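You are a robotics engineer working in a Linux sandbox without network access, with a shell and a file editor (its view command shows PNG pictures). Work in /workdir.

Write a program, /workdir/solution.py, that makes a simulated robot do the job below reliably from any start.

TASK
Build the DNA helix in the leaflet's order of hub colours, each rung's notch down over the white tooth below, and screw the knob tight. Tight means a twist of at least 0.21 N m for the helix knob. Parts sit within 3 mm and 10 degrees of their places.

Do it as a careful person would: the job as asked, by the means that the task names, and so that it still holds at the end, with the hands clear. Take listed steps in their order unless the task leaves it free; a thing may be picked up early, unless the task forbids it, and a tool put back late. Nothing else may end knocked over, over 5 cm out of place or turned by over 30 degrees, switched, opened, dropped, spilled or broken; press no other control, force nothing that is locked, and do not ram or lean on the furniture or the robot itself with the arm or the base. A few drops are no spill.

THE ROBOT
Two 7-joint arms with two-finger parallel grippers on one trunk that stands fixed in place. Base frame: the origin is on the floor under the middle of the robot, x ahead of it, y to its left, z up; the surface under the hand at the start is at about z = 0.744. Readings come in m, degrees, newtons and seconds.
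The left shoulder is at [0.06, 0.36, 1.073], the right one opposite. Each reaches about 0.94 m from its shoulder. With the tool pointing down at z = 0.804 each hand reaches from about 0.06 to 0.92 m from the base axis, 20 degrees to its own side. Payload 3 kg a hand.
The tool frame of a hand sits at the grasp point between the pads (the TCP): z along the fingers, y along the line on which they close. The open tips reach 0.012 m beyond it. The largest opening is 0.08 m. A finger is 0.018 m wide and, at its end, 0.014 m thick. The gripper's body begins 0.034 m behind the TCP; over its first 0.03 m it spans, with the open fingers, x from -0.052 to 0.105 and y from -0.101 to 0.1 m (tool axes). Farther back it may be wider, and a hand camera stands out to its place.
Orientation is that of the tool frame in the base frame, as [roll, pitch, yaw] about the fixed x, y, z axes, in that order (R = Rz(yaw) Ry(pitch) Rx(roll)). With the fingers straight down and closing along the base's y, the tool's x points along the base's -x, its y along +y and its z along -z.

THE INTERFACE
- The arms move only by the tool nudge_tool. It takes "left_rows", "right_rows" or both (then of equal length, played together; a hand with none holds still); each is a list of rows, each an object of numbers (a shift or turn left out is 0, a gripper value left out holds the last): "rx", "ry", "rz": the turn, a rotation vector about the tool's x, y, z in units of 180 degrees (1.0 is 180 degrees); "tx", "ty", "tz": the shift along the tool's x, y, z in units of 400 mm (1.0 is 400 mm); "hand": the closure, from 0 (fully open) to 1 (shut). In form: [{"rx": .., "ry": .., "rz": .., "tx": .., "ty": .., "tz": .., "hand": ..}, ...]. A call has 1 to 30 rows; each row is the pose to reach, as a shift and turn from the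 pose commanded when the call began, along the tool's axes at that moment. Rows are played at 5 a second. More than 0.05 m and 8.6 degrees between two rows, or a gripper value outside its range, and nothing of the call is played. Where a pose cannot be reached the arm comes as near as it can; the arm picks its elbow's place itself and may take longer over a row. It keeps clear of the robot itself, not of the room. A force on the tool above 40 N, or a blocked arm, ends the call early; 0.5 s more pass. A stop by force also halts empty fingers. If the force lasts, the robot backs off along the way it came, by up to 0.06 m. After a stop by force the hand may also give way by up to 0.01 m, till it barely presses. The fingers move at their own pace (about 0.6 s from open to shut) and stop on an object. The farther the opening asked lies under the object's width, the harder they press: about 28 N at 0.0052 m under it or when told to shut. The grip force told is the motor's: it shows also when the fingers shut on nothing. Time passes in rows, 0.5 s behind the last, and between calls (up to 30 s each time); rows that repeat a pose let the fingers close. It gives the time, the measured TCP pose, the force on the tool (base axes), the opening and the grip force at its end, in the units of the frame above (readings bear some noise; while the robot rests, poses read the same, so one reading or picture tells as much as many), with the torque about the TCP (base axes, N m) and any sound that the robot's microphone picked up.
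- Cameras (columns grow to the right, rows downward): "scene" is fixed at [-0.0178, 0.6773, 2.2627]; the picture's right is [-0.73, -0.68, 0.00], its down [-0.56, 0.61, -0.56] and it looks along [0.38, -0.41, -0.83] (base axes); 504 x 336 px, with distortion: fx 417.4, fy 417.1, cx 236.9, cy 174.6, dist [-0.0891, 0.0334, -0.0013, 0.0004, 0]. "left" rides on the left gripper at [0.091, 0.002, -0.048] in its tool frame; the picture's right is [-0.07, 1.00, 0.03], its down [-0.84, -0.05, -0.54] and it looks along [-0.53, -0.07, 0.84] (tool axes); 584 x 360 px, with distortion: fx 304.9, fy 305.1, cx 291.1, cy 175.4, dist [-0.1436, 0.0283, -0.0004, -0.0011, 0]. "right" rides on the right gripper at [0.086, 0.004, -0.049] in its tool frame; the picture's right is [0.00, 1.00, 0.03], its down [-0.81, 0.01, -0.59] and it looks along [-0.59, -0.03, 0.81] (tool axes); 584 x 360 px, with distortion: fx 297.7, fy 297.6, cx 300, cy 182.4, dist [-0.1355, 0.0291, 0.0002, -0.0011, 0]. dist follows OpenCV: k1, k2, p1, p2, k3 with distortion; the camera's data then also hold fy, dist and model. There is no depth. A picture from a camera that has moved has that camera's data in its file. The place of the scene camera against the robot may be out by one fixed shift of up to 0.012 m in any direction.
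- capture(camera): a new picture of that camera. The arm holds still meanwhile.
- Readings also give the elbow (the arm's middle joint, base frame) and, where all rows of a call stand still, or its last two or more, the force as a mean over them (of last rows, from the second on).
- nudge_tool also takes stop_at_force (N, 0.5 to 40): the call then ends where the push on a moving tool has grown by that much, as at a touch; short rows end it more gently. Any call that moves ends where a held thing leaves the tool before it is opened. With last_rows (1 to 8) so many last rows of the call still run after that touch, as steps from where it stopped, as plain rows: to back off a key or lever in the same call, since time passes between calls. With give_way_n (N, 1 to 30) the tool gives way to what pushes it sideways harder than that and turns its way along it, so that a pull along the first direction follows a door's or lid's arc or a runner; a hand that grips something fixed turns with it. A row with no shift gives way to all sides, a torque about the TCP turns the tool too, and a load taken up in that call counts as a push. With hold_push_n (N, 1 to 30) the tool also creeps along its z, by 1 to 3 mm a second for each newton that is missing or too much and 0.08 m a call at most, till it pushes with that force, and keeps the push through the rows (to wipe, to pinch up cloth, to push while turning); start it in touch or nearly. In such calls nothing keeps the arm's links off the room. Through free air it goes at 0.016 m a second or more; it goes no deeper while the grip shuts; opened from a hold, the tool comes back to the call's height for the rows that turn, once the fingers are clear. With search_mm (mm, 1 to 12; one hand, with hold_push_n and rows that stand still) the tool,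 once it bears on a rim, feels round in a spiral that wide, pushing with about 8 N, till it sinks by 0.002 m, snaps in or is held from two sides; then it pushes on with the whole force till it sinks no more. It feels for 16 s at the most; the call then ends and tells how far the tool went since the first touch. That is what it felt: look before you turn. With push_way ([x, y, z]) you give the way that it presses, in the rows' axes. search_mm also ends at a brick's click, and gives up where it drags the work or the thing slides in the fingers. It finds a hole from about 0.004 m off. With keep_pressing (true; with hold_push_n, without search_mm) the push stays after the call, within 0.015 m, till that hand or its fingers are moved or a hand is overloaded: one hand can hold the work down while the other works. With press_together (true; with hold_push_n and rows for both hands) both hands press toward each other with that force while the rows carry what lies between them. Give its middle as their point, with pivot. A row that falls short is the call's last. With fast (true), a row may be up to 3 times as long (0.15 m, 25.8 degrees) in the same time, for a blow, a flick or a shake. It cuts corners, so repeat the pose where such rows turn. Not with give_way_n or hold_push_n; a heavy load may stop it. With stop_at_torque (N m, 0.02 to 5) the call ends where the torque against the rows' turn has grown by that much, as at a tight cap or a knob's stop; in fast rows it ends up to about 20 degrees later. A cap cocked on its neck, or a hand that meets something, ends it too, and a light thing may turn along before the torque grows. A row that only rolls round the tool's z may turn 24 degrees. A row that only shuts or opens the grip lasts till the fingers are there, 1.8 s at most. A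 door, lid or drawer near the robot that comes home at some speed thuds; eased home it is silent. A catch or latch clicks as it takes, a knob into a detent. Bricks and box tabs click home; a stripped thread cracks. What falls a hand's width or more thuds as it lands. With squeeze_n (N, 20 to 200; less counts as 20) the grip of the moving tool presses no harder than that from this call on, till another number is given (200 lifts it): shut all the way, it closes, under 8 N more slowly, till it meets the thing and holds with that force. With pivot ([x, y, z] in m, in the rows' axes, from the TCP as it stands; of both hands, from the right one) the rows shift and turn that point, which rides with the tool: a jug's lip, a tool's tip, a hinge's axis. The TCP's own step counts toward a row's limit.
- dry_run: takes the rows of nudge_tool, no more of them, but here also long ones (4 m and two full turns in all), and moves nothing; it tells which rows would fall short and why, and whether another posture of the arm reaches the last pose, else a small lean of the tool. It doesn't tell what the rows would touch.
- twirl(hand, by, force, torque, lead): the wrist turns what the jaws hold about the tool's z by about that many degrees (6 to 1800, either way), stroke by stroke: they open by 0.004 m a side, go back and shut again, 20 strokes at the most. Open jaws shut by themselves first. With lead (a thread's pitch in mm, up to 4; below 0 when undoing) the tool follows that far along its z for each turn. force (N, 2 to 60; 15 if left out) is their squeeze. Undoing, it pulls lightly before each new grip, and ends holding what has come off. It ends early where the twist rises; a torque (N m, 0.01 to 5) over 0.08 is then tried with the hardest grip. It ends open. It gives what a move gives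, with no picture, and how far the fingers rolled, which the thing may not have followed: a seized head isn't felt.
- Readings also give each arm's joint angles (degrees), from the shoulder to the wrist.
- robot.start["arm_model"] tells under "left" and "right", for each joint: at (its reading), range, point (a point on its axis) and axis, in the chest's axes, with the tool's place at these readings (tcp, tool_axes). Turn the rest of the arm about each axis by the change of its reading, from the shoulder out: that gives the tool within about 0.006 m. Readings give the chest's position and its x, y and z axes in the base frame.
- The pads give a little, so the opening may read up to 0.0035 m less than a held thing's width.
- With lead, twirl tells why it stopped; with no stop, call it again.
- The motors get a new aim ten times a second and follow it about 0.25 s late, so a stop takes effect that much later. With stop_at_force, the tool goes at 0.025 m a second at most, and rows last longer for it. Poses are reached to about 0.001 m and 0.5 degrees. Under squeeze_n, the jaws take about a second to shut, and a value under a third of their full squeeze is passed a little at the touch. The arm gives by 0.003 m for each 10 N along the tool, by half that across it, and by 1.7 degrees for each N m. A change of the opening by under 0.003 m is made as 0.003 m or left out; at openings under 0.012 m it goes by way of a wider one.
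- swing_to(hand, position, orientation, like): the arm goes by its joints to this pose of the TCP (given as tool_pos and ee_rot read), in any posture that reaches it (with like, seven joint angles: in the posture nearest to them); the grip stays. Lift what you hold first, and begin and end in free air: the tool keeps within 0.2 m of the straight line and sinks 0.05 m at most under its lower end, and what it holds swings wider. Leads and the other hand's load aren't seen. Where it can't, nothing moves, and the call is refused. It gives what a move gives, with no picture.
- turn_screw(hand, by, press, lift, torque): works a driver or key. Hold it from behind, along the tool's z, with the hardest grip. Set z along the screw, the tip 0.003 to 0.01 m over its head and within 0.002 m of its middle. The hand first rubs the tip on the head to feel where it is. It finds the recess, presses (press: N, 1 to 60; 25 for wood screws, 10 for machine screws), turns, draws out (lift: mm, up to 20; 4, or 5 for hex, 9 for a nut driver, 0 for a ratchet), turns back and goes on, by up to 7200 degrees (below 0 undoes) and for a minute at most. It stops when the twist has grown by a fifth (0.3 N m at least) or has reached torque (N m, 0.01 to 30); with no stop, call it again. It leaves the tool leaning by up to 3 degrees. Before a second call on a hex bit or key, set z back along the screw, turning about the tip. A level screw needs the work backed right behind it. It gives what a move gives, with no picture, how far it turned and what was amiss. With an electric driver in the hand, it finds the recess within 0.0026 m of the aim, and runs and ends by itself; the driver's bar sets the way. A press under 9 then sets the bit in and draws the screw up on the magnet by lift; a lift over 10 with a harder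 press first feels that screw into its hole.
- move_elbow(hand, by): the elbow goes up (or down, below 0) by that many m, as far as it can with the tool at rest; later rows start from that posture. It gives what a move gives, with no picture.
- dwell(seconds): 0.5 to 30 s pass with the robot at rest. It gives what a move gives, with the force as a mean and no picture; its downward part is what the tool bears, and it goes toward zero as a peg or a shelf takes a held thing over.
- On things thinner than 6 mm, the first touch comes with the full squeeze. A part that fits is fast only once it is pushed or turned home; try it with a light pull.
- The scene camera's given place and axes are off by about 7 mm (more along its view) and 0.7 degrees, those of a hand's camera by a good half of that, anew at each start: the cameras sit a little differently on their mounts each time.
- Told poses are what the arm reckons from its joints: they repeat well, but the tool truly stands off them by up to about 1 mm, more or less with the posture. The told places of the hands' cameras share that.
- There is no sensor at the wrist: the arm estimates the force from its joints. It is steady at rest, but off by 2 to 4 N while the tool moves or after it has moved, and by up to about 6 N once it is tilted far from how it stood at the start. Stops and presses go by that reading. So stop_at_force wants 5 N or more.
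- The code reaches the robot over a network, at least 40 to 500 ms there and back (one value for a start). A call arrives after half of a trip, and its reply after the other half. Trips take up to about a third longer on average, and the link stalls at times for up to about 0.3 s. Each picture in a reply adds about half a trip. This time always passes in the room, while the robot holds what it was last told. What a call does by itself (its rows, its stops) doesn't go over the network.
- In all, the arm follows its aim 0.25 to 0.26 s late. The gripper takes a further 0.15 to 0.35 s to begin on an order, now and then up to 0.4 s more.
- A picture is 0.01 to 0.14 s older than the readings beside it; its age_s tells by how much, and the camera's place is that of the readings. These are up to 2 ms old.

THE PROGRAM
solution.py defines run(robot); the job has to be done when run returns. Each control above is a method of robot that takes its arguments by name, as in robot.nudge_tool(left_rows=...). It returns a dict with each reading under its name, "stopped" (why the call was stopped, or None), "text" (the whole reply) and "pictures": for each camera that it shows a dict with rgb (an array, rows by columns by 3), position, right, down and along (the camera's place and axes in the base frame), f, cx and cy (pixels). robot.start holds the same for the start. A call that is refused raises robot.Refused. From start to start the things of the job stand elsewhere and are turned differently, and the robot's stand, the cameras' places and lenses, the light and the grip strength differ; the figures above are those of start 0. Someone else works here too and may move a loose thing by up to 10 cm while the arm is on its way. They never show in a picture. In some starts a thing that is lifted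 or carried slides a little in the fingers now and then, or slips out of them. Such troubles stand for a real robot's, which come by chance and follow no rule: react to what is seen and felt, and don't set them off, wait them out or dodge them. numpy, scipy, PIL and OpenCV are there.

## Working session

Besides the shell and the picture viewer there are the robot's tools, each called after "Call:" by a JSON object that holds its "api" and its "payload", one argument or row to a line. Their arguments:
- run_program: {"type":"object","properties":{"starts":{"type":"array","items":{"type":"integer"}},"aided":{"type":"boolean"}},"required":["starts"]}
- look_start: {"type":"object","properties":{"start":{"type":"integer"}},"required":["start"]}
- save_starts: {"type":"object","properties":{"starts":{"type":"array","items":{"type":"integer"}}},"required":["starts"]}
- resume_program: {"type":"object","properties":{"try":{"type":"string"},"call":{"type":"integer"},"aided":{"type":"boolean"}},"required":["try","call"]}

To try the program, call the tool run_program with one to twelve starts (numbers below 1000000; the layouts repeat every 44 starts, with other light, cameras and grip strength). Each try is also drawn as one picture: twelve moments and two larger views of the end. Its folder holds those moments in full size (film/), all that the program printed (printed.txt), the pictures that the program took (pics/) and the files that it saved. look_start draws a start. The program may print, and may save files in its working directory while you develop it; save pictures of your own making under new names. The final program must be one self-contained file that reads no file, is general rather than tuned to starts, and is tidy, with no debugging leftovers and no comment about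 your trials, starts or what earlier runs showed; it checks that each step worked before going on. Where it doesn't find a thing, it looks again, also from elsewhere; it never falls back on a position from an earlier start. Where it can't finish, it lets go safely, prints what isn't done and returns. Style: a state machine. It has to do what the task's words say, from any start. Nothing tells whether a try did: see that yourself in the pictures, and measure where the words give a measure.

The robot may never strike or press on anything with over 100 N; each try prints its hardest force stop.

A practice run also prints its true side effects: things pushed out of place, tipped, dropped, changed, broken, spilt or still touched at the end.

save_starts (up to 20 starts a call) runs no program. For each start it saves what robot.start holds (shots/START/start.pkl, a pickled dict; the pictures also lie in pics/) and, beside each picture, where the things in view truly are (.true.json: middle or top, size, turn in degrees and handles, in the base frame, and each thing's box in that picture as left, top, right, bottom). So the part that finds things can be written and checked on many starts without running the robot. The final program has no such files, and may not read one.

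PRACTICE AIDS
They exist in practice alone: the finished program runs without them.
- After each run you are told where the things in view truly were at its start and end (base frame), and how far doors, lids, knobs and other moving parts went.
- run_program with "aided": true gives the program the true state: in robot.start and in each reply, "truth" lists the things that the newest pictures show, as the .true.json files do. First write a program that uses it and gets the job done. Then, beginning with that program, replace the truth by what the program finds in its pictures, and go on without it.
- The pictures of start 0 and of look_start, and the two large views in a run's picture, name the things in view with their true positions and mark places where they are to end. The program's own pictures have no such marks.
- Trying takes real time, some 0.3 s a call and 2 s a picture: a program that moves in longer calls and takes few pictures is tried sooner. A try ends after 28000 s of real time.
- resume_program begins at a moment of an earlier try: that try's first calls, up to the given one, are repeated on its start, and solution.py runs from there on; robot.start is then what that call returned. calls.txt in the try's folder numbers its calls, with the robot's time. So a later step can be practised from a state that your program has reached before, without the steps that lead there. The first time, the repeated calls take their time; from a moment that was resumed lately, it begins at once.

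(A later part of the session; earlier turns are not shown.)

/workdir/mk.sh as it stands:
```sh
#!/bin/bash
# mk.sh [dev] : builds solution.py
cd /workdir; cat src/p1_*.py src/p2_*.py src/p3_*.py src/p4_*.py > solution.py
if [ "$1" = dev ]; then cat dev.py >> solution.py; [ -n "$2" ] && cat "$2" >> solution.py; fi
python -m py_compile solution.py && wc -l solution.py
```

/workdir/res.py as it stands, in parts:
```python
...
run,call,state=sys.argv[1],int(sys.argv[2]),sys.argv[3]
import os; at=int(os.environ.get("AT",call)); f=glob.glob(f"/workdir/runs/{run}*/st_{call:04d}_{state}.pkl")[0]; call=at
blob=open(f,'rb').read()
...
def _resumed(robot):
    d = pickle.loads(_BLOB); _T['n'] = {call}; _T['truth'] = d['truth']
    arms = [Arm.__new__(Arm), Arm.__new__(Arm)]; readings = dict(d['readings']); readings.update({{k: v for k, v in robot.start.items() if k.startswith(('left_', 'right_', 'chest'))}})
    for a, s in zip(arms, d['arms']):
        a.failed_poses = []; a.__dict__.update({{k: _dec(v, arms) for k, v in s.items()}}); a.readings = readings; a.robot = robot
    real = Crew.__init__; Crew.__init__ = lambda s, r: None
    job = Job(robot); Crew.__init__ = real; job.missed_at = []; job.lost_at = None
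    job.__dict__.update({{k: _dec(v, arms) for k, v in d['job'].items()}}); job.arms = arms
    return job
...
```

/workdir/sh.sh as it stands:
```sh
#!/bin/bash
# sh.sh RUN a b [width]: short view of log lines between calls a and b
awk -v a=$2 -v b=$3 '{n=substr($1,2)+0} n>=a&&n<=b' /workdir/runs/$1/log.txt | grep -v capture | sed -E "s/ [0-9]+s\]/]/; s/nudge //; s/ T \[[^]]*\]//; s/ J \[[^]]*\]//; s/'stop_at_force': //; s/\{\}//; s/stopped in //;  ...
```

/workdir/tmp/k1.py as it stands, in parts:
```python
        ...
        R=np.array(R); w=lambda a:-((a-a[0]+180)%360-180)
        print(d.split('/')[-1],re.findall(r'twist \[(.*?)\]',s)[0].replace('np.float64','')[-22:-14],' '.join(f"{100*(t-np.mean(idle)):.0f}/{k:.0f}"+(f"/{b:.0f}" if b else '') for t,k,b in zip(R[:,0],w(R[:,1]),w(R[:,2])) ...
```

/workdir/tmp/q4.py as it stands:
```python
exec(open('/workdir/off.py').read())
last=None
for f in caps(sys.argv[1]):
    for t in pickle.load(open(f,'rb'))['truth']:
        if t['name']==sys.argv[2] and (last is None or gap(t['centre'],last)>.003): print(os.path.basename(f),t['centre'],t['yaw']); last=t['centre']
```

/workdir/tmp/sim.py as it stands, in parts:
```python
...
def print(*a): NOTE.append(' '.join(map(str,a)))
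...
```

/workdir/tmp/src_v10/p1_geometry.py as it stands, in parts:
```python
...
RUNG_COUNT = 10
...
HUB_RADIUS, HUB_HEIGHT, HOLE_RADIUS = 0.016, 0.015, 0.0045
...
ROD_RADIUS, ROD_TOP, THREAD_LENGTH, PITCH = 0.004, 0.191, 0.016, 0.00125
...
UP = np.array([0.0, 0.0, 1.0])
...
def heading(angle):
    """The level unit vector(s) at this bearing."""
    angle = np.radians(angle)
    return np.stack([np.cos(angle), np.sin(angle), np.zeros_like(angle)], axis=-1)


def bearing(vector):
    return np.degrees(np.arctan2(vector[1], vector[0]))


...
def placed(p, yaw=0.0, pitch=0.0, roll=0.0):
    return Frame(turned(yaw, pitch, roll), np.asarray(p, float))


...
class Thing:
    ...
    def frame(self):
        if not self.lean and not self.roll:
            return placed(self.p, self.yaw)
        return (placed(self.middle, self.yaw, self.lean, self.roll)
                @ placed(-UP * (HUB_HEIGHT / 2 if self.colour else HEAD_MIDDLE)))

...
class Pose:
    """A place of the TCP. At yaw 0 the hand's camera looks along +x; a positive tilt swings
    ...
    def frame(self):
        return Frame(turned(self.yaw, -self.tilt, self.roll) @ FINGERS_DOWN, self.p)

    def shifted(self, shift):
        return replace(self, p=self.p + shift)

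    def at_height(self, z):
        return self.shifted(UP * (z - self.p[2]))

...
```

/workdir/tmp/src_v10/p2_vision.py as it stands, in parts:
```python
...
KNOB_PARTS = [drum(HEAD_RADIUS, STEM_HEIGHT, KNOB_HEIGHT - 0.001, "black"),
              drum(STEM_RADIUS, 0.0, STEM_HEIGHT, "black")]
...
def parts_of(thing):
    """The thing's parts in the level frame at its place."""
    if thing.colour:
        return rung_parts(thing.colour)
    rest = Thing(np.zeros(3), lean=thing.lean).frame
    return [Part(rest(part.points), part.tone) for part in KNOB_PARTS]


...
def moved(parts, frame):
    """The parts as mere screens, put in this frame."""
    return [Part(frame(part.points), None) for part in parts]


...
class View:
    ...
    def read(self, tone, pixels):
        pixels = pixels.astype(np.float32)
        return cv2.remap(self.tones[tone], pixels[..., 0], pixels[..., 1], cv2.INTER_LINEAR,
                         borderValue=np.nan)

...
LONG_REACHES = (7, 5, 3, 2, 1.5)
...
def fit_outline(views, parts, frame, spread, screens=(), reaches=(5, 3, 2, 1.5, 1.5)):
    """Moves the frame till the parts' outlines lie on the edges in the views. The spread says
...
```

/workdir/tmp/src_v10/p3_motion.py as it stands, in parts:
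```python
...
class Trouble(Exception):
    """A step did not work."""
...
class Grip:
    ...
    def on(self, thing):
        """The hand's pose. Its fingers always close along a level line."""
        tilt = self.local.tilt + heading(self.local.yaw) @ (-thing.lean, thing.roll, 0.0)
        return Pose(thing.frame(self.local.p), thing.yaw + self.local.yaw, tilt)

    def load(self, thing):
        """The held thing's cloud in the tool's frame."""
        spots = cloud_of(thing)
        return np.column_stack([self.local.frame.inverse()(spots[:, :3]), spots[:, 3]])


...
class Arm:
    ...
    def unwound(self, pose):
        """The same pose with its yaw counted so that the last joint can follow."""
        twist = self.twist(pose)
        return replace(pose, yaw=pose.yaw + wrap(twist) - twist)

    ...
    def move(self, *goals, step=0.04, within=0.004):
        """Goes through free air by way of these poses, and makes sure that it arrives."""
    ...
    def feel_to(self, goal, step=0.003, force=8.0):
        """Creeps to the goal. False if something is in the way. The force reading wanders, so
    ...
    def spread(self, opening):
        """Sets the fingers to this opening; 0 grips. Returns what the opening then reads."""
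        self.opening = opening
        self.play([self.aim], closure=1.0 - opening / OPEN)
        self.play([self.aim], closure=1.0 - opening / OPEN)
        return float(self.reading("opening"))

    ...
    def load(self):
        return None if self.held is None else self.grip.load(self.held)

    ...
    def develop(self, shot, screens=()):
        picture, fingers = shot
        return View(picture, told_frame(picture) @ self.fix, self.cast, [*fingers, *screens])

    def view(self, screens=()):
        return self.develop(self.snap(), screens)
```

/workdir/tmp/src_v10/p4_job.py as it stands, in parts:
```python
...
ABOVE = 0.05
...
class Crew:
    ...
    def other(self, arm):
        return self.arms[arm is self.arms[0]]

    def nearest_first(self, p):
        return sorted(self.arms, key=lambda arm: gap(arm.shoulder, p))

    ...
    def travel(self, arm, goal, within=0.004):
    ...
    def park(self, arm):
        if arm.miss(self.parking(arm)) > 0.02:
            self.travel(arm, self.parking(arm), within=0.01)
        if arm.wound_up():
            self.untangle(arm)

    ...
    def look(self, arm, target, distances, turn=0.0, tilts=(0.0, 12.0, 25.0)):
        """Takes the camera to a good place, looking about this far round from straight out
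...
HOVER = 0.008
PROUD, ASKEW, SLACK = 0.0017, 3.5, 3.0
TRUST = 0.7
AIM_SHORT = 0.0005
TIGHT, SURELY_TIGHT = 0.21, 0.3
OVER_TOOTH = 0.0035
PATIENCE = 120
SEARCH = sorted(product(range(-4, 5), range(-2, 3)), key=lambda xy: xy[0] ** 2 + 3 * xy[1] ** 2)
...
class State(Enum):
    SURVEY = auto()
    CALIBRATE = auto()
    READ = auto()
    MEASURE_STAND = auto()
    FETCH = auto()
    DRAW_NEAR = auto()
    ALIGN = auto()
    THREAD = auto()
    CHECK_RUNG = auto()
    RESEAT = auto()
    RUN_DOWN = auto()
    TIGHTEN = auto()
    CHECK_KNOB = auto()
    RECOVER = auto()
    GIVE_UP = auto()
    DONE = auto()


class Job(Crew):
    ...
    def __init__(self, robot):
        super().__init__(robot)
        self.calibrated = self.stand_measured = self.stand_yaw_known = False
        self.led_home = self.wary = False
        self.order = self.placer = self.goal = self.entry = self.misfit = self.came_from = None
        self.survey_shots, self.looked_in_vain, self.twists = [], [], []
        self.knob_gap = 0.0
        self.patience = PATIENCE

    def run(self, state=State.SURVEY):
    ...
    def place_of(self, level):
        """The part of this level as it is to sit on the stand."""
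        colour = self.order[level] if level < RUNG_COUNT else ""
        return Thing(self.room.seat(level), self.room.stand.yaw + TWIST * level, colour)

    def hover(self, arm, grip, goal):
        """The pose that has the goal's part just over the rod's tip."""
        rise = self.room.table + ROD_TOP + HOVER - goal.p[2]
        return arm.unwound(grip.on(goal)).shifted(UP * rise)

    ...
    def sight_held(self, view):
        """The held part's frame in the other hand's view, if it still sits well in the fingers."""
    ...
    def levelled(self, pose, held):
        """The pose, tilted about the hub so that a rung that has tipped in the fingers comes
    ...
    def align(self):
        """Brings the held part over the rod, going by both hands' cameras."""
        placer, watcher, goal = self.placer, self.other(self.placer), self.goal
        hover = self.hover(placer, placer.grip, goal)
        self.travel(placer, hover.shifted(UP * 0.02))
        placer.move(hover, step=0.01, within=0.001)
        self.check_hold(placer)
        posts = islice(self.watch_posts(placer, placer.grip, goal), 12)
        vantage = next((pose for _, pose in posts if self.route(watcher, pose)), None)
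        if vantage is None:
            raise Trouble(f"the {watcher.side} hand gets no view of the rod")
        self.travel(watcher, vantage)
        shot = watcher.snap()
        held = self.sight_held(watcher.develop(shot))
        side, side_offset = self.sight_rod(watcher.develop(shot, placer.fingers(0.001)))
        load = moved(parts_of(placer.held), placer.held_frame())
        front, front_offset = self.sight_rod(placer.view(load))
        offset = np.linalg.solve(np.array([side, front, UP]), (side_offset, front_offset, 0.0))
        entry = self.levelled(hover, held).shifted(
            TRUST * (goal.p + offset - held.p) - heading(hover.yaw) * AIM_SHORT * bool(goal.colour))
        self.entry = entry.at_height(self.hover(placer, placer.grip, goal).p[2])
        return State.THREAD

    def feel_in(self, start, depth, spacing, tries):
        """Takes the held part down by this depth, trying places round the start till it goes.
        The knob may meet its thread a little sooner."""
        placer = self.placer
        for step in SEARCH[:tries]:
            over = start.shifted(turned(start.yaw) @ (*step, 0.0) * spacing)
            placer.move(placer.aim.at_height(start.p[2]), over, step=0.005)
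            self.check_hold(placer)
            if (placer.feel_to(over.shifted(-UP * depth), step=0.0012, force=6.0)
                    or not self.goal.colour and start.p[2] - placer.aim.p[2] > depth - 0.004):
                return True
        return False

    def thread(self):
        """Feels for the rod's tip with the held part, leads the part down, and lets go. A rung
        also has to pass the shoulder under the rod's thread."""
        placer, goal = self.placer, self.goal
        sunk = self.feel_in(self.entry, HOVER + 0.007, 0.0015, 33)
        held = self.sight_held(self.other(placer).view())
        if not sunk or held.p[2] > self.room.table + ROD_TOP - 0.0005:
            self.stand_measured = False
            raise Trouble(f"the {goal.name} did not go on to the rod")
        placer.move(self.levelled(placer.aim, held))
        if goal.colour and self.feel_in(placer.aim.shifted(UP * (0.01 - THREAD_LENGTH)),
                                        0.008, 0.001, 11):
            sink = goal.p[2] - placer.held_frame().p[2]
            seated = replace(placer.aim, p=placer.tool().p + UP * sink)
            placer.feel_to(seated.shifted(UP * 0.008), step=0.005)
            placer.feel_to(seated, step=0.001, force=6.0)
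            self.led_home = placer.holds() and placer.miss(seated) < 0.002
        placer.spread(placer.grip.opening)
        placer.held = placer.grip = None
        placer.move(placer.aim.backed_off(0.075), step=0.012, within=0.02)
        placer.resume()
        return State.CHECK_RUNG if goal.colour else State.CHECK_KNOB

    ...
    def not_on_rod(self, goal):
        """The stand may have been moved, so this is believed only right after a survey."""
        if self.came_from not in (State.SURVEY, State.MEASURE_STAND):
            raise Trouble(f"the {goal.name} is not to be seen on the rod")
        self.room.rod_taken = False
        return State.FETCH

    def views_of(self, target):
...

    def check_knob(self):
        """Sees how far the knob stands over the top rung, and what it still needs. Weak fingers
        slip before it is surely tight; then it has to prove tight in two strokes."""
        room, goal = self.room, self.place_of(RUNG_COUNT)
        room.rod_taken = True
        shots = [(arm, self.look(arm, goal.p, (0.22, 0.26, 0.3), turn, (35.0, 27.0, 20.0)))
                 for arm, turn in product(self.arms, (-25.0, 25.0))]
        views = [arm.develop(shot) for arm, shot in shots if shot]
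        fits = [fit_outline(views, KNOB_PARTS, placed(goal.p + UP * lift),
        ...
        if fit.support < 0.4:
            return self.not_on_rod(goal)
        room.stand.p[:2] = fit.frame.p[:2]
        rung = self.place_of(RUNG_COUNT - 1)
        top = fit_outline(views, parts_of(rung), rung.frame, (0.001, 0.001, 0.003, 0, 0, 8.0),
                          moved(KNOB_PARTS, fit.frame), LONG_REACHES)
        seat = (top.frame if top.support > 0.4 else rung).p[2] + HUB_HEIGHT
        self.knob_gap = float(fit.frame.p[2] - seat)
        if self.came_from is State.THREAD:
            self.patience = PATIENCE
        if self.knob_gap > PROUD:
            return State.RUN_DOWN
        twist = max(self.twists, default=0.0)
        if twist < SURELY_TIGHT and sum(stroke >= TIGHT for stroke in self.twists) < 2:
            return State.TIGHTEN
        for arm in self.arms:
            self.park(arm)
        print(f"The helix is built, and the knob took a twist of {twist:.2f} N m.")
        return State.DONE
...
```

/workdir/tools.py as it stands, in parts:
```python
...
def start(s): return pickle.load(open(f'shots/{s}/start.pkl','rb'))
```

```bash
cd /workdir && cat > tmp/e50.py <<'EOF'
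import sys; sys.path.insert(0,'/workdir'); from ed import *
sub(P4,'AIM_SHORT = 0.0005\n','AIMS = (-0.0003, 0.0007, -0.0012)\n')
sub(P4,'OVER_TOOTH = 0.0035\n','OVER_TOOTH, NEARLY_DOWN = 0.0035, 0.0022\n')
sub(P4,'    RESEAT = auto()\n','    CLEAR_TIP = auto()\n    RESEAT = auto()\n')
sub(P4,'''        self.knob_gap = 0.0
        self.patience = PATIENCE
''','''        self.knob_gap = 0.0
        self.false_starts, self.patience = 0, PATIENCE
''')
sub(P4,'''        """Brings the held part over the rod, going by both hands' cameras."""''',
'''        """Brings the held part over the rod, going by both hands' cameras. After a false start
        it aims a little farther or shorter."""''')
sub(P4,'''        entry = self.levelled(hover, held).shifted(
            TRUST * (goal.p + offset - held.p) - heading(hover.yaw) * AIM_SHORT * bool(goal.colour))
''','''        beyond = heading(hover.yaw) * AIMS[self.false_starts % len(AIMS)]
        entry = self.levelled(hover, held).shifted(TRUST * (goal.p + offset - held.p) + beyond)
''')
sub(P4,'''        """Feels for the rod's tip with the held part, leads the part down, and lets go. A rung
        also has to pass the shoulder under the rod's thread."""
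        placer, goal = self.placer, self.goal
        sunk = self.feel_in(self.entry, HOVER + 0.007, 0.0015, 33)
        held = self.sight_held(self.other(placer).view())
        if not sunk or held.p[2] > self.room.table + ROD_TOP - 0.0005:
            self.stand_measured = False
            raise Trouble(f"the {goal.name} did not go on to the rod")
        placer.move(self.levelled(placer.aim, held))
        if goal.colour and self.feel_in(placer.aim.shifted(UP * (0.01 - THREAD_LENGTH)),
                                        0.008, 0.001, 11):
''','''        """Feels for the rod's tip with the held part, leads the part down, and lets go. A rung
        that catches on the tip may turn in the fingers unfelt, so the other hand looks at it. It
        also has to pass the shoulder under the rod's thread."""
        placer, goal = self.placer, self.goal
        depth = THREAD_LENGTH - (0.004 if goal.colour else 0.009)
        self.false_starts += 1
        sunk = self.feel_in(self.entry, HOVER + depth, 0.0015, 33)
        held = self.sight_held(self.other(placer).view())
        if not sunk or self.room.table + ROD_TOP - held.p[2] < depth - 0.0065:
            self.stand_measured = False
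            raise Trouble(f"the {goal.name} did not go on to the rod")
        self.false_starts = 0
        placer.move(self.levelled(placer.aim, held))
        if goal.colour and self.feel_in(placer.aim, 0.009, 0.001, 11):
''')
sub(P4,'''        if self.came_from not in (State.SURVEY, State.MEASURE_STAND):
            raise Trouble(f"the {goal.name} is not to be seen on the rod")
        self.room.rod_taken = False
        return State.FETCH
''','''        if self.came_from not in (State.SURVEY, State.MEASURE_STAND, State.CLEAR_TIP):
            raise Trouble(f"the {goal.name} is not to be seen on the rod")
        if goal.colour and self.came_from is not State.CLEAR_TIP:
            return State.CLEAR_TIP
        self.room.rod_taken = False
        return State.FETCH

    def clear_tip(self):
        """A rung that is nowhere to be seen may hang cocked on the rod's tip. The fingers go
        down on both sides of the tip, and lightly push it on."""
        tip = self.room.stand.p + UP * ROD_TOP
        arm = self.nearest_first(tip)[0]
        pose = arm.unwound(Pose(tip, bearing(tip - arm.shoulder)))
        over = pose.shifted(UP * (HUB_HEIGHT + ABOVE))
        self.park(self.other(arm))
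        arm.spread(0.014)
        self.travel(arm, over.shifted(UP * 0.02))
        arm.move(over, within=0.001)
        arm.feel_to(pose.shifted(UP * 0.003), step=0.0012, force=6.0)
        arm.move(over, step=0.012)
        return State.CHECK_RUNG
''')
s=open(P4).read(); a=s.index('    def check_knob(self):'); b=s.index('        if self.came_from is State.THREAD:')
s=s[:a]+'''    def sight_knob(self, arm):
        """The place of the knob on the rod and its gap to the top rung, as this hand's camera
        sees them; None if it does not see the knob there."""
        goal, rung = self.place_of(RUNG_COUNT), self.place_of(RUNG_COUNT - 1)
        shots = [self.look(arm, goal.p, (0.22, 0.26, 0.3), turn, (35.0, 27.0, 20.0))
                 for turn in (-25.0, 25.0)]
        views = [arm.develop(shot) for shot in shots if shot]
        fits = [fit_outline(views, KNOB_PARTS, placed(goal.p + UP * lift),
                            (0.002, 0.002, 0.003, 0, 0, 0))
                for lift in (-0.002, 0.001, 0.004, 0.008, 0.012)]
        fit = max(fits, key=lambda fit: fit.support)
        if fit.support < 0.5:
            return None
        top = fit_outline(views, parts_of(rung), rung.frame, (0.001, 0.001, 0.003, 0, 0, 8.0),
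                          moved(KNOB_PARTS, fit.frame), LONG_REACHES)
        seat = (top.frame if top.support > 0.4 else rung).p[2] + HUB_HEIGHT
        return fit.frame.p - UP * seat

    def check_knob(self):
        """Sees how far the knob stands over the top rung, and what it still needs. Weak fingers
        slip before it is surely tight; then it has to prove tight in two strokes."""
        self.room.rod_taken = True
        sightings = [seen for seen in map(self.sight_knob, self.arms) if seen is not None]
        if not sightings:
            return self.not_on_rod(self.place_of(RUNG_COUNT))
        *self.room.stand.p[:2], self.knob_gap = np.mean(sightings, axis=0).tolist()
'''+s[b:]
open(P4,'w').write(s)
sub(P4,'if self.knob_gap > PROUD:','if self.knob_gap > NEARLY_DOWN:')
EOF
python tmp/e50.py && sed -i 's/job.missed_at = \[\]; job.lost_at = None/job.missed_at = []; job.lost_at = None; job.false_starts = 0/' res.py && python res.py 042_start34 1084 check_rung; awk 'length>100' src/*.py
```

```text
2542 solution.py
042_start34 1084
```

Call:
{"api": "resume_program", "payload": {
  "try": "042_start34",
  "call": 1084,
  "aided": true
}}

```text
start 34: the program ran to its end; ended at 2605 s after 533 calls; force stops 0; side effects: none; picture: runs/043_start34/film.png
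truly, at the start (base frame, m): helix stand middle [0.59, -0.068, 0.829], turned -165.0 degrees; helix rung middle [0.739, 0.226, 0.747], turned 160.0 degrees; helix rung middle [0.641, 0.26, 0.747], turned 58.0 degrees; helix rung middle [0.58, -0.261, 0.747], turned 85.0 degrees; helix rung middle [0.619, -0.401, 0.747], turned 107.0 degrees; helix rung middle [0.71, 0.056, 0.747], turned -114.0 degrees; helix rung middle [0.648, -0.254, 0.747], turned 77.0 degrees; helix rung middle [0.555, -0.398, 0.747], turned -91.0 degrees; helix rung middle [0.639, 0.106, 0.747], turned -126.0 degrees; helix rung middle [0.716, -0.269, 0.747], turned 89.0 degrees; helix rung middle [0.591, 0.131, 0.747], turned 55.0 degrees; helix knob middle [0.73, -0.457, 0.748], turned -176.0 degrees; left rung tray middle [0.678, 0.166, 0.742], turned -115.0 degrees; right rung tray middle [0.639, -0.334, 0.742], turned -91.0 degrees; helix leaflet middle [0.901, -0.104, 0.866], turned -98.0 degrees
truly, at the end (base frame, m): helix stand middle [0.591, -0.07, 0.829], turned -168.0 degrees; helix rung middle [0.592, -0.07, 0.844], turned 7.0 degrees; helix rung middle [0.592, -0.071, 0.874], turned 79.0 degrees; helix rung middle [0.591, -0.071, 0.799], turned -106.0 degrees; helix rung middle [0.592, -0.071, 0.904], turned 158.0 degrees; helix rung middle [0.592, -0.071, 0.814], turned -66.0 degrees; helix rung middle [0.591, -0.07, 0.769], turned -168.0 degrees; helix rung middle [0.592, -0.071, 0.859], turned 42.0 degrees; helix rung middle [0.591, -0.07, 0.784], turned -134.0 degrees; helix rung middle [0.592, -0.071, 0.889], turned 118.0 degrees; helix rung middle [0.592, -0.07, 0.829], turned -30.0 degrees; helix knob middle [0.591, -0.07, 0.92], turned 168.0 degrees
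[1160] FETCH: the yellow rung did not come into the hand
[1211] FETCH: a rung has been moved
[1363] THREAD: the right arm was stopped: stopped in row 2 (right hand): the held thing left the tool; the commanded pose is now the measured one
[1392] FETCH: the knob is not where it was
[1617] The helix is built, and the knob took a twist of 0.32 N m.
calls 1617 clock 2604.5
```

```bash
cd /workdir && ./sh.sh 043_start34 1105 1122 150 | grep -v move_ | cut -c1-130; ./sh.sh 043_start34 1352 1366 150 | grep -v move_ ; cat > tmp/g6.py <<'EOF'
import pickle,glob,os,sys,numpy as np
w=lambda a:(a+180)%360-180
for run in sorted(os.listdir('/workdir/runs')):
    if run<sys.argv[1]: continue
    fs=sorted(glob.glob(f'/workdir/runs/{run}/cap_*_check_knob_*.pkl'))
    if not fs: continue
    out=[]
    for f in (fs[0],fs[-1]):
        T=pickle.load(open(f,'rb'))['truth']; st=[t for t in T if t['name']=='helix stand']
        if not st: continue
        R=sorted([t for t in T if t['name']=='helix rung'],key=lambda t:t['centre'][2])
        out.append(' '.join('%d'%w(t['yaw']-st[0]['yaw']-36*round((t['centre'][2]-st[0]['centre'][2]+.06)/.015)) for t in R))
    print(run[:3],run[9:],' | '.join(out))
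EOF
python tmp/g6.py 039
```

```text
[1106] r 1 [0.5878,-0.1025,1.0011] [-179.9,9.9,-81.1] F [1.1,0.9,-0.1] op 0.0794 
[1107] threaded red 6 0.1 1178 (array([ 0. ,0. ,-0.5]),array([ 0. ,-0.3,0.4])) true [0.59,-0.068,0.874] yaw 88.0 tilt 0 z [0.864,0
[1107] found_threaded None 0.26142099116868267
[1107] STATE clear_tip level 8
[1108] r 1 [0.5878,-0.1024,1.0011] [-179.9,9.9,-81.1] F [1.1,0.8,-0.1] op 0.0136 
[1109] r 1 [0.5878,-0.1024,1.0011] [-179.9,9.9,-81.1] F [1.1,0.8,-0.1] op 0.0136 
[1110] r 11 [0.5898,-0.0676,1.0095] [-180.0,-0.3,-151.0] F [0.0,-0.7,-0.9] op 0.0136 
[1111] r 2 [0.5897,-0.0681,0.9896] [-180.0,-0.3,-150.9] F [-1.2,1.6,-0.1] op 0.0136 
[1112] r 30 {6.0} [0.5905,-0.0681,0.9535] [-180.0,-0.3,-150.9] F [0.8,-0.7,0.4] op 0.0136 
[1113] r 23 {6.0} [0.5897,-0.0679,0.9273] [-180.0,-0.3,-150.9] F [0.0,0.5,0.5] op 0.0136 
[1114] r 7 [0.5896,-0.0684,0.9897] [-180.0,-0.3,-150.9] F [0.9,0.2,0.4] op 0.0136 
[1114] STATE check_rung level 8
[1115] r 13 [0.3803,-0.4503,1.0647] [-180.0,0.0,-179.8] F [1.7,0.4,1.0] op 0.0136 
[1116] l 16 [0.5617,-0.0795,1.0029] [179.9,9.7,-178.9] F [1.1,0.5,-0.3] op 0.0798 
[1118] l 1 [0.5616,-0.0794,1.0029] [-180.0,9.8,-178.9] F [-0.1,-0.1,-0.2] op 0.0798 
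[1120] l 9 [0.578,-0.0686,1.0065] [-179.8,-0.1,126.0] F [-0.5,-0.5,0.5] op 0.0798 
[1122] l 1 [0.5772,-0.0685,1.0057] [-179.8,-0.1,126.1] F [0.6,1.0,1.0] op 0.0798 
[1352] r 3 [0.5903,-0.0712,0.9511] [179.9,-0.3,-80.2] F [-0.2,1.5,0.2] op 0.0304 
[1353] r 14 {6.0} [0.5903,-0.0711,0.9511] [179.9,-0.3,-80.2] F [-0.3,1.5,0.4] op 0.0304 STOP row 4 force on the tool changed by as much as was asked; 
[1354] r 3 [0.5907,-0.0724,0.9512] [179.8,0.2,-79.7] F [0.6,0.5,0.7] op 0.0304 
[1355] r 14 {6.0} [0.5908,-0.0725,0.9512] [179.7,0.2,-79.7] F [0.7,0.3,0.7] op 0.0304 STOP row 4 force on the tool changed by as much as was asked; th
[1356] r 3 [0.59,-0.0703,0.9507] [-179.9,0.0,-80.0] F [-0.7,1.1,-0.3] op 0.0304 
[1357] r 14 {6.0} [0.5909,-0.0701,0.9498] [-179.6,0.0,-80.1] F [-0.6,0.4,-0.1] op 0.0304 STOP row 5 force on the tool changed by as much as was asked;
[1358] r 3 [0.5904,-0.0716,0.951] [-180.0,0.0,-80.1] F [-1.9,2.9,-0.5] op 0.0304 
[1359] r 14 {6.0} [0.5912,-0.0708,0.945] [-180.0,-0.1,-80.1] F [2.4,0.5,0.0] op 0.0304 STOP row 7 force on the tool changed by as much as was asked; t
[1360] r 10 {6.0} [0.5903,-0.0706,0.9439] [-180.0,0.0,-80.0] F [-0.8,1.9,0.0] op 0.0301 STOP row 5 force on the tool changed by as much as was asked; 
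[1361] r 4 [0.5894,-0.073,0.9466] [179.8,-0.1,-80.0] F [0.9,1.1,-13.1] op 0.0301 
[1362] r 2 [0.5896,-0.0728,0.9467] [179.8,-0.1,-80.0] F [1.0,1.0,-13.1] op 0.0301 
[1363] r 2 [0.5887,-0.0711,0.9562] [-179.9,0.0,-80.0] F [1.4,0.5,-0.7] op 0.0 STOP row 2 held thing left the tool; the commanded pose is now the 
[1363] PRINT THREAD: the right arm was stopped: row 2 held thing left the tool; the commanded pose is now the measured one
[1363] STATE recover level 10
[1364] l 2 {8.0} [0.6769,0.085,1.0748] [-179.6,32.2,55.1] F [-0.5,1.4,0.3] op 0.0801 
[1364] LOST knob 0.0
[1365] r 1 [0.5886,-0.071,0.9558] [180.0,0.0,-80.0] F [1.4,0.3,-0.6] op 0.0504 
[1366] r 1 [0.5886,-0.071,0.9558] [180.0,0.0,-80.0] F [1.4,0.3,-0.5] op 0.0504 
039 176 0 0 0 0 0 0 0 0 0 0 | -1 -1 -1 -1 -2 -2 -2 -3 -3 -3
039 180 0 1 0 0 0 0 0 0 0 0 | 0 0 -1 -1 -1 -2 -1 -2 -2 -2
039 181 -1 -1 -1 -4 -2 -1 -2 -1 -2 -1 | -1 -2 -1 -5 -2 -2 -3 -2 -2 -1
039 186 2 2 3 2 3 2 5 0 2 2 | 2 2 3 2 2 2 5 0 2 3
039 192 -1 -1 -2 -2 0 6 2 1 -5 -1 | -2 -2 -2 -2 -1 5 0 -1 -4 -3
039 193 1 0 1 0 0 0 0 0 1 1 | 0 0 0 0 -1 -1 -1 -1 -1 -1
039 194 1 0 1 1 1 1 1 1 1 0 | 1 0 1 1 1 1 1 1 0 0
039 208 1 1 0 0 1 1 0 1 1 1 | 1 1 0 0 1 0 0 0 0 0
039 30 3 3 3 3 4 1 3 3 3 4 | 4 4 4 3 4 1 3 3 4 4
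039 34 2 4 2 2 1 3 2 2 2 2 | 2 3 2 2 1 2 2 1 1 1
039 38 1 0 -1 1 1 0 1 1 1 1 | 1 1 0 2 1 0 1 0 0 0
039 40 0 -1 0 0 0 -1 1 0 0 0 | 0 -1 0 0 0 -1 1 0 0 0
040 192 -1 -1 -2 -2 -1 -1 -2 -2 -1 -2 | -2 -1 -2 -2 -1 -2 -2 -2 -2 -3
042 194 1 1 1 1 1 1 1 1 1 1 | 1 2 1 1 1 1 1 1 0 1
042 4401 1 0 1 1 1 1 1 1 1 1 | 1 -1 0 0 0 0 -1 0 0 0
042 4403 0 0 0 1 1 1 0 0 1 0 | 0 0 0 1 0 1 0 0 0 1
042 4449 0 -1 0 -1 -1 -1 -1 -1 0 -1 | 0 -1 -1 -1 -1 -1 -1 -1 -1 -1
042 4451 -1 -1 -1 -1 1 -1 -1 -1 -1 -1 | 0 -1 -1 -1 1 -1 -1 -1 -1 -1
042 4499 2 0 0 0 0 -1 1 0 0 -1 | 1 -1 -1 -1 -1 -2 -1 -1 -1 -2
042 4547 -1 0 -3 0 0 -1 0 0 0 1 | 0 0 -3 1 0 0 0 0 0 1
042 4737 -1 -1 -1 0 -1 -1 -1 -1 0 0 | 0 -1 0 0 -1 -1 -1 -1 0 -1
042 4833 2 0 -1 -1 -2 -1 -1 -1 -1 -1 | 2 -1 -1 -2 -2 -2 -1 -2 -2 -2
043 34 1 -2 -9 -6 -5 -5 -5 -4 -2 3 | 0 -2 -10 -6 -6 -5 -6 -5 -2 2
```

```bash
cd /workdir && ./sh.sh 043_start34 1340 1352 190 | grep -E "fit|rod|pick"; ./sh.sh 043_start34 1364 1500 190 | grep -E "STATE|stock|ODD|knobgap|feel_in|PRINT|sight"; for r in runs/039* runs/042*; do awk '/STATE thread level 10/{f=1} /STATE (check_knob|recover)/{f=0} f&&/nudge/{ if (match($0,/F \[[^]]*\]/)) {split(substr($0,RSTART+3,RLENGTH-4),a,","); if (a[3]<-5) printf "%s ", a[3]} } f&&/feel_in/{s=$0; sub(/.*feel_in 33/,"",s); printf "%s;", s}' $r/log.txt; done
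```

```text
[1343] pick True right w 0.031 tilt 0.0 op 0.05 cost 0.0 true [0.729,-0.455,0.795] yaw -168.0 tilt 6 z [0.783,0.808]
[1349] fit sight_held d [1. 0. 0.2] [-0. 0.5 0. ] sup 0.64 11 | at [ 0.5897 -0.067 0.9327] 99.8 true [0.589,-0.067,0.936] yaw -148.0 tilt 5 z [0.924,0.948]
[1349] rod [ 0.8525 -0.5227 0. ] 2.0
[1351] rod [-0.9697 -0.2443 0. ] 0.0
[1369] STATE survey level 10
[1383] stock True 0 rungs 2 trays; stand [ 0.5898 -0.0683 0.7337] knob [0.9153 0.1116 0.7337] true [0.591,-0.071,0.927] yaw -154.0 tilt 0 z [0.917,0.938]
[1383] STATE fetch level 10
[1392] PRINT FETCH: the knob is not where it was
[1392] STATE recover level 10
[1396] STATE survey level 10
[1408] stock False 0 rungs 2 trays; stand [ 0.5898 -0.0683 0.7337] knob [0.9193 0.1112 0.7337] true [0.591,-0.071,0.927] yaw -154.0 tilt 0 z [0.917,0.938]
[1421] stock False 0 rungs 2 trays; stand [ 0.5898 -0.0683 0.7337] knob [0.9193 0.1112 0.7337] true [0.591,-0.071,0.927] yaw -154.0 tilt 0 z [0.917,0.938]
[1433] stock False 0 rungs 2 trays; stand [ 0.5898 -0.0683 0.7337] knob None true [0.591,-0.071,0.927] yaw -154.0 tilt 0 z [0.917,0.938]
[1433] STATE check_knob level 10
[1448] knobgap 7.87 State.RUN_DOWN [0.591,-0.071,0.927] yaw -154.0 tilt 0 z [0.917,0.938]
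[1448] STATE run_down level 10
[1462] STATE check_knob level 10
[1480] knobgap -0.3 State.TIGHTEN [0.591,-0.071,0.92] yaw 179.0 tilt 0 z [0.909,0.93]
[1480] STATE tighten level 10
 True [0. 0.]; True [0. 0.]; True [0. 0.]; True [0. 0.]; True [0. 0.]; True [0. 0.]; True [0. 0.]; True [0. 0.]; True [0. 0.]; True [1. 0.]; True [-1.  0.]; True [0. 0.]; True [0. 0.]; True [0. 0.]; True [0. 0.]; True [0. 0.]; True [-1.  0.]; True [0. 0.]; True [-2.  0.]; True [0. 0.]; True [0. 0.]; True [-2.  1.];
```

```bash
cd /workdir && cat > tmp/e51.py <<'EOF'
import sys; sys.path.insert(0,'/workdir'); from ed import *
sub(P4,'''        """Takes the held part down by this depth, trying places round the start till it goes.
        The knob may meet its thread a little sooner."""''','''        """Takes the held part down by this depth, trying places round the start till it goes,
        or till the rod holds it back. The knob may meet its thread a little sooner."""''')
sub(P4,'''            placer.move(placer.aim.at_height(start.p[2]), over, step=0.005)
''','''            placer.move(over, step=0.005)
''')
sub(P4,'''                    or not self.goal.colour and start.p[2] - placer.aim.p[2] > depth - 0.004):
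''','''                    or not self.goal.colour and start.p[2] - placer.aim.p[2] > depth - 0.004
                    or not placer.feel_to(placer.aim.at_height(start.p[2]))):
''')
sub(P4,'''        """The place of the knob on the rod and its gap to the top rung, as this hand's camera
        sees them; None if it does not see the knob there."""''','''        """Where this hand's camera sees the knob on the rod, with the height counted from the
        top rung; None if it does not see the knob there."""''')
EOF
python tmp/e51.py; python res.py 042_start34 926 thread; sed -n '/def feel_in/,/def check_rung/p' src/p4_job.py
```

```text
2543 solution.py
042_start34 926
    def feel_in(self, start, depth, spacing, tries):
        """Takes the held part down by this depth, trying places round the start till it goes,
        or till the rod holds it back. The knob may meet its thread a little sooner."""
        placer = self.placer
        for step in SEARCH[:tries]:
            over = start.shifted(turned(start.yaw) @ (*step, 0.0) * spacing)
            placer.move(over, step=0.005)
            self.check_hold(placer)
            if (placer.feel_to(over.shifted(-UP * depth), step=0.0012, force=6.0)
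                    or not self.goal.colour and start.p[2] - placer.aim.p[2] > depth - 0.004
                    or not placer.feel_to(placer.aim.at_height(start.p[2]))):
                return True
        return False

    def thread(self):
        """Feels for the rod's tip with the held part, leads the part down, and lets go. A rung
        that catches on the tip may turn in the fingers unfelt, so the other hand looks at it. It
        also has to pass the shoulder under the rod's thread."""
        placer, goal = self.placer, self.goal
        depth = THREAD_LENGTH - (0.004 if goal.colour else 0.009)
        self.false_starts += 1
        sunk = self.feel_in(self.entry, HOVER + depth, 0.0015, 33)
        held = self.sight_held(self.other(placer).view())
        if not sunk or self.room.table + ROD_TOP - held.p[2] < depth - 0.0065:
            self.stand_measured = False
            raise Trouble(f"the {goal.name} did not go on to the rod")
        self.false_starts = 0
        placer.move(self.levelled(placer.aim, held))
        if goal.colour and self.feel_in(placer.aim, 0.009, 0.001, 11):
            sink = goal.p[2] - placer.held_frame().p[2]
            seated = replace(placer.aim, p=placer.tool().p + UP * sink)
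            placer.feel_to(seated.shifted(UP * 0.008), step=0.005)
            placer.feel_to(seated, step=0.001, force=6.0)
            self.led_home = placer.holds() and placer.miss(seated) < 0.002
        placer.spread(placer.grip.opening)
        placer.held = placer.grip = None
        placer.move(placer.aim.backed_off(0.075), step=0.012, within=0.02)
        placer.resume()
        return State.CHECK_RUNG if goal.colour else State.CHECK_KNOB

    def check_rung(self):
```

Call:
{"api": "resume_program", "payload": {
  "try": "042_start34",
  "call": 926,
  "aided": true
}}

```text
start 34: the program ran to its end; ended at 2969 s after 937 calls; force stops 0; side effects: none; picture: runs/044_start34/film.png
truly, at the start (base frame, m): helix stand middle [0.59, -0.068, 0.829], turned -165.0 degrees; helix rung middle [0.739, 0.226, 0.747], turned 160.0 degrees; helix rung middle [0.641, 0.26, 0.747], turned 58.0 degrees; helix rung middle [0.58, -0.261, 0.747], turned 85.0 degrees; helix rung middle [0.619, -0.401, 0.747], turned 107.0 degrees; helix rung middle [0.71, 0.056, 0.747], turned -114.0 degrees; helix rung middle [0.648, -0.254, 0.747], turned 77.0 degrees; helix rung middle [0.555, -0.398, 0.747], turned -91.0 degrees; helix rung middle [0.639, 0.106, 0.747], turned -126.0 degrees; helix rung middle [0.716, -0.269, 0.747], turned 89.0 degrees; helix rung middle [0.591, 0.131, 0.747], turned 55.0 degrees; helix knob middle [0.73, -0.457, 0.748], turned -176.0 degrees; left rung tray middle [0.678, 0.166, 0.742], turned -115.0 degrees; right rung tray middle [0.639, -0.334, 0.742], turned -91.0 degrees; helix leaflet middle [0.901, -0.104, 0.866], turned -98.0 degrees
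truly, at the end (base frame, m): helix stand middle [0.548, 0.021, 0.829], turned 134.0 degrees; helix rung middle [0.547, 0.021, 0.844], turned -69.0 degrees; helix rung middle [0.548, 0.022, 0.874], turned 3.0 degrees; helix rung middle [0.547, 0.022, 0.799], turned -171.0 degrees; helix rung middle [0.548, 0.022, 0.904], turned 74.0 degrees; helix rung middle [0.548, 0.022, 0.814], turned -138.0 degrees; helix rung middle [0.548, 0.022, 0.769], turned 130.0 degrees; helix rung middle [0.547, 0.022, 0.859], turned -33.0 degrees; helix rung middle [0.548, 0.022, 0.784], turned 160.0 degrees; helix rung middle [0.548, 0.021, 0.889], turned 39.0 degrees; helix rung middle [0.547, 0.022, 0.829], turned -106.0 degrees; helix knob middle [0.548, 0.021, 0.92], turned 53.0 degrees; right rung tray middle [0.559, -0.205, 0.742], turned -90.0 degrees
[936] THREAD: the red rung has slid in the fingers
[1033] FETCH: the yellow rung did not come into the hand
[1070] FETCH: the right arm was stopped: stopped in row 6 (right hand): the held thing left the tool; the commanded pose is now the measured one
[1222] ALIGN: the rod is not where it was
[1226] RECOVER: the left arm was stopped: stopped in row 24 (left hand): the held thing left the tool; the commanded pose is now the measured one
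[1374] FETCH: the left arm was stopped: stopped in row 5 (left hand): the held thing left the tool; the commanded pose is now the measured one
[1418] FETCH: the left arm was stopped: stopped in row 6 (left hand): the held thing left the tool; the commanded pose is now the measured one
[1559] ALIGN: the knob has slid in the fingers
[1863] The helix is built, and the knob took a twist of 0.26 N m.
calls 1863 clock 2968.5
```

```bash
cd /workdir && python tmp/q4.py 044_start34 "helix stand" | cut -c1-200 | head; python tmp/q4.py 044_start34 "right rung tray" | cut -c1-200 | head -5; python tmp/q4.py 042_start34 "right rung tray" | cut -c1-200 | head -5; ./sh.sh 044_start34 927 945 170 | grep -v move_ | head -22; python tmp/g6.py 044; grep -E "twist " runs/044_start34/log.txt | tail -2 | sed 's/np.float64//g' | cut -c1-250
```

```text
cap_0936_thread_left.pkl [0.59, -0.068, 0.829] -165.0
cap_1125_fetch_left.pkl [0.586, -0.073, 0.829] -172.0
cap_1559_align_left.pkl [0.548, 0.021, 0.829] 135.0
cap_0936_thread_left.pkl [0.639, -0.334, 0.742] -91.0
cap_1559_align_left.pkl [0.559, -0.205, 0.742] -90.0
cap_0005_survey_left.pkl [0.639, -0.334, 0.742] -91.0
[927] r 2 [0.6108,-0.0993,0.9486] [179.5,25.0,-56.0] F [2.2,0.6,-0.8] op 0.0115 
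[928] r 18 {6.0} [0.6117,-0.1,0.9391] [179.6,25.3,-55.8] F [-0.7,2.1,-0.7] op 0.0112 STOP row 11 force on the tool changed by as much as was asked; the 
[929] r 11 {6.0} [0.611,-0.0999,0.9379] [179.7,25.3,-55.9] F [-0.7,1.9,-0.1] op 0.0112 STOP row 5 force on the tool changed by as much as was asked; the 
[930] r 5 {8.0} [0.6107,-0.0999,0.9492] [179.7,25.3,-55.9] F [-2.0,1.3,-2.3] op 0.0112 
[931] r 2 [0.6111,-0.1008,0.9491] [-179.7,25.2,-55.7] F [-0.5,2.3,-1.2] op 0.0112 
[932] r 18 {6.0} [0.6113,-0.1009,0.9382] [-179.7,25.2,-55.7] F [-1.4,1.4,1.7] op 0.0112 STOP row 11 force on the tool changed by as much as was asked; the 
[933] r 10 {6.0} [0.6114,-0.1013,0.9347] [-179.7,25.1,-55.5] F [0.1,1.3,-0.4] op 0.0115 STOP row 8 force on the tool changed by as much as was asked; the 
[934] r 7 {6.0} [0.6116,-0.1001,0.9314] [179.8,25.3,-55.6] F [0.0,2.7,3.9] op 0.0115 
[934] feel_in 33 True [-1. 0.]
[935] l 1 [0.6855,0.0668,1.0279] [-179.9,41.9,49.4] F [0.3,-0.5,-0.4] op 0.0798 
[936] fit sight_held d [-4.9 0. 0.6] [-0. -0.8 -0. ] sup 0.21 94 | at [ 0.5935 -0.0738 0.9153] 124.5 true [0.592,-0.073,0.933] yaw 125.0 tilt 13 z [0.91,0.955]
[936] PRINT THREAD: the red rung has slid in the fingers
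[936] STATE recover level 8
[937] l 2 {8.0} [0.6855,0.0668,1.0279] [-179.9,41.9,49.4] F [0.4,-0.6,-0.5] op 0.0798 
[938] r 8 {8.0} [0.6111,-0.0999,0.9593] [179.7,25.0,-55.7] F [-0.6,0.1,0.4] op 0.0115 
[939] l 20 [0.3792,0.4499,1.0632] [-179.9,0.3,-179.9] F [0.3,-1.0,-0.1] op 0.0798 
[940] r 30 [0.3917,0.0204,0.7968] [-179.9,25.8,150.4] F [1.5,-0.8,1.0] op 0.0115 
[941] r 1 [0.3906,0.0205,0.7967] [-179.9,25.8,150.0] F [0.8,-1.3,0.4] op 0.0115 
[943] r 4 [0.3907,0.0201,0.762] [180.0,25.8,150.0] F [2.6,0.6,3.2] op 0.0115 
[944] r 12 {6.0} [0.3907,0.0211,0.7526] [180.0,25.8,150.0] F [1.2,0.1,1.4] op 0.0115 STOP row 10 force on the tool changed by as much as was asked; the 
[945] r 4 {6.0} [0.3898,0.0213,0.7522] [-179.6,25.2,150.2] F [0.3,0.8,1.4] op 0.0115 STOP row 4 force on the tool changed by as much as was asked; the 
044 34 -4 -10 -18 -21 -24 -24 -23 -23 -22 -23 | -4 -10 -17 -20 -24 -23 -23 -23 -23 -24
[1846 2942s] twist [(0.25583333333333325), (0.2425)] [0.548, 0.021, 0.92] yaw 53.0 tilt 0 z [0.909, 0.93] [0.548, 0.021, 0.829] yaw 134.0 tilt 0 z [0.734, 0.925]
[1863 2968s] PRINT The helix is built, and the knob took a twist of 0.26 N m.
```

```bash
cd /workdir && cat > tmp/g7.py <<'EOF'
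import pickle,glob,os,sys,numpy as np
w=lambda a:(a+180)%360-180
run=sys.argv[1]; last=None
for f in sorted(glob.glob(f'/workdir/runs/{run}/cap_*.pkl')+glob.glob(f'/workdir/runs/{run}/st_*.pkl'),key=lambda f:os.path.basename(f).split('_')[1]):
    T=pickle.load(open(f,'rb'))['truth']; st=[t for t in T if t['name']=='helix stand']
    if not st: continue
    s=st[0]
    R=sorted([t for t in T if t['name']=='helix rung' and np.hypot(*(np.array(t['centre'])-s['centre'])[:2])<.004 and t['centre'][2]<s['centre'][2]+.08],key=lambda t:t['centre'][2])
    o=str(s['centre'][:2])+' %d: '%s['yaw']+' '.join('%d'%w(t['yaw']-s['yaw']-36*round((t['centre'][2]-s['centre'][2]+.06)/.015)) for t in R)
    if o!=last: print(os.path.basename(f)[:-4],o)
    last=o
EOF
python tmp/g7.py 044_start34 | head -12; python tmp/g7.py 042_start34 | sed -n 4,14p; ./sh.sh 044_start34 1018 1034 170 | grep -v move_ ;
```

```text
st_0926_thread [0.59, -0.068] -165: 1 -1 -7 0 1 2 1 1
st_1008_check_rung [0.59, -0.068] -165: 1 -1 -7 0 1 2 1 1 1
st_1119_fetch [0.586, -0.073] -172: -4 -10 -18 -21 -24 -24 -23 -23 -22
st_1518_check_rung [0.586, -0.073] -172: -4 -10 -18 -20 -24 -23 -23 -23 -22 -23
cap_1559_align_left [0.548, 0.021] 135: -4 -10 -18 -21 -24 -24 -23 -23 -22 -23
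st_1682_check_knob [0.548, 0.021] 135: -4 -10 -18 -21 -24 -23 -23 -23 -22 -23
st_1769_check_knob [0.548, 0.021] 134: -4 -10 -16 -20 -24 -23 -23 -23 -23 -23
st_1846_check_knob [0.548, 0.021] 134: -4 -10 -17 -20 -24 -23 -23 -23 -23 -24
st_0370_check_rung [0.59, -0.068] -165: 1 1 1
st_0432_check_rung [0.59, -0.068] -165: 1 0 -6
st_0580_check_rung [0.59, -0.068] -165: 1 -1 -8 15
st_0619_check_rung [0.59, -0.068] -165: 1 -1 -7 0
st_0706_check_rung [0.59, -0.068] -165: 1 -1 -7 0 1
st_0770_check_rung [0.59, -0.068] -165: 1 -1 -7 0 1 1
st_0833_check_rung [0.59, -0.068] -165: 1 -1 -7 0 1 2 1
st_0870_check_rung [0.59, -0.068] -165: 1 -1 -7 0 1 2 1 1
st_1036_check_rung [0.59, -0.069] -165: 1 -1 -7 0 1 2 1 1
[1018] r 1 [0.6393,-0.1789,0.8448] [179.9,22.1,-93.0] F [-0.6,1.2,-0.1] op 0.0801 
[1020] r 13 [0.531,-0.1612,0.9498] [-179.9,12.0,-157.8] F [0.9,-1.9,-0.4] op 0.0801 
[1021] r 1 [0.5309,-0.1612,0.9496] [180.0,12.0,-157.7] F [1.0,-1.8,-0.4] op 0.0801 
[1022] lies 3 0.74 [ 0.646 -0.126 0.7516] 0 9.0 -169.7 letters 0.74
[1022] close yellow [ 0.646 -0.126 0.7405] -0.4 9 -170 true [0.646,-0.125,0.749] yaw -2.0 tilt 167 z [0.728,0.771]
[1022] righting ('right',27,27,-170,array([ 0.0482,0.0171,-0.0085]))
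[1023] l 20 [0.38,0.4499,1.0632] [-179.9,0.3,-179.8] F [0.7,0.5,-0.2] op 0.0798 
[1024] r 1 [0.5306,-0.1613,0.9498] [180.0,12.0,-157.7] F [1.9,-1.0,-1.7] op 0.0234 
[1025] r 1 [0.5306,-0.1613,0.9499] [180.0,12.0,-157.7] F [1.8,-0.9,-1.7] op 0.0234 
[1026] r 15 [0.6953,-0.1455,0.8063] [179.9,27.0,-90.3] F [-0.9,0.6,-1.1] op 0.0234 
[1027] r 2 [0.6962,-0.1463,0.7822] [180.0,27.0,-90.3] F [-0.9,1.4,0.4] op 0.0234 
[1028] r 10 {8.0} [0.6968,-0.1456,0.7593] [179.9,27.2,-90.3] F [-0.5,2.0,3.7] op 0.0234 
[1029] r 1 [0.696,-0.146,0.7563] [179.9,27.2,-90.3] F [0.1,1.7,-1.7] op 0.0 
[1030] r 1 [0.6961,-0.1461,0.7565] [179.9,27.2,-90.3] F [0.1,1.7,-1.7] op 0.0 
[1030] LOST yellow rung 0.0
[1031] r 1 [0.6961,-0.1461,0.7565] [179.9,27.2,-90.3] F [0.0,1.7,-1.6] op 0.0241 
[1032] r 1 [0.6961,-0.1461,0.7565] [179.9,27.2,-90.3] F [0.0,1.7,-1.7] op 0.0241 
[1033] r 6 [0.696,-0.1462,0.8063] [179.9,27.2,-90.3] F [-0.4,-0.1,-0.9] op 0.0241 
[1033] pick False right w 0.008 tilt 196.69608922429052 op 0.024 cost 0.0 true [0.653,-0.127,0.748] yaw -1.0 tilt 167 z [0.725,0.771]
[1033] PRINT FETCH: the yellow rung did not come into the hand
[1033] STATE recover level 9
[1034] l 2 {8.0} [0.3801,0.4496,1.0633] [-179.9,0.3,-180.0] F [0.0,-0.1,1.1] op 0.0798 
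```

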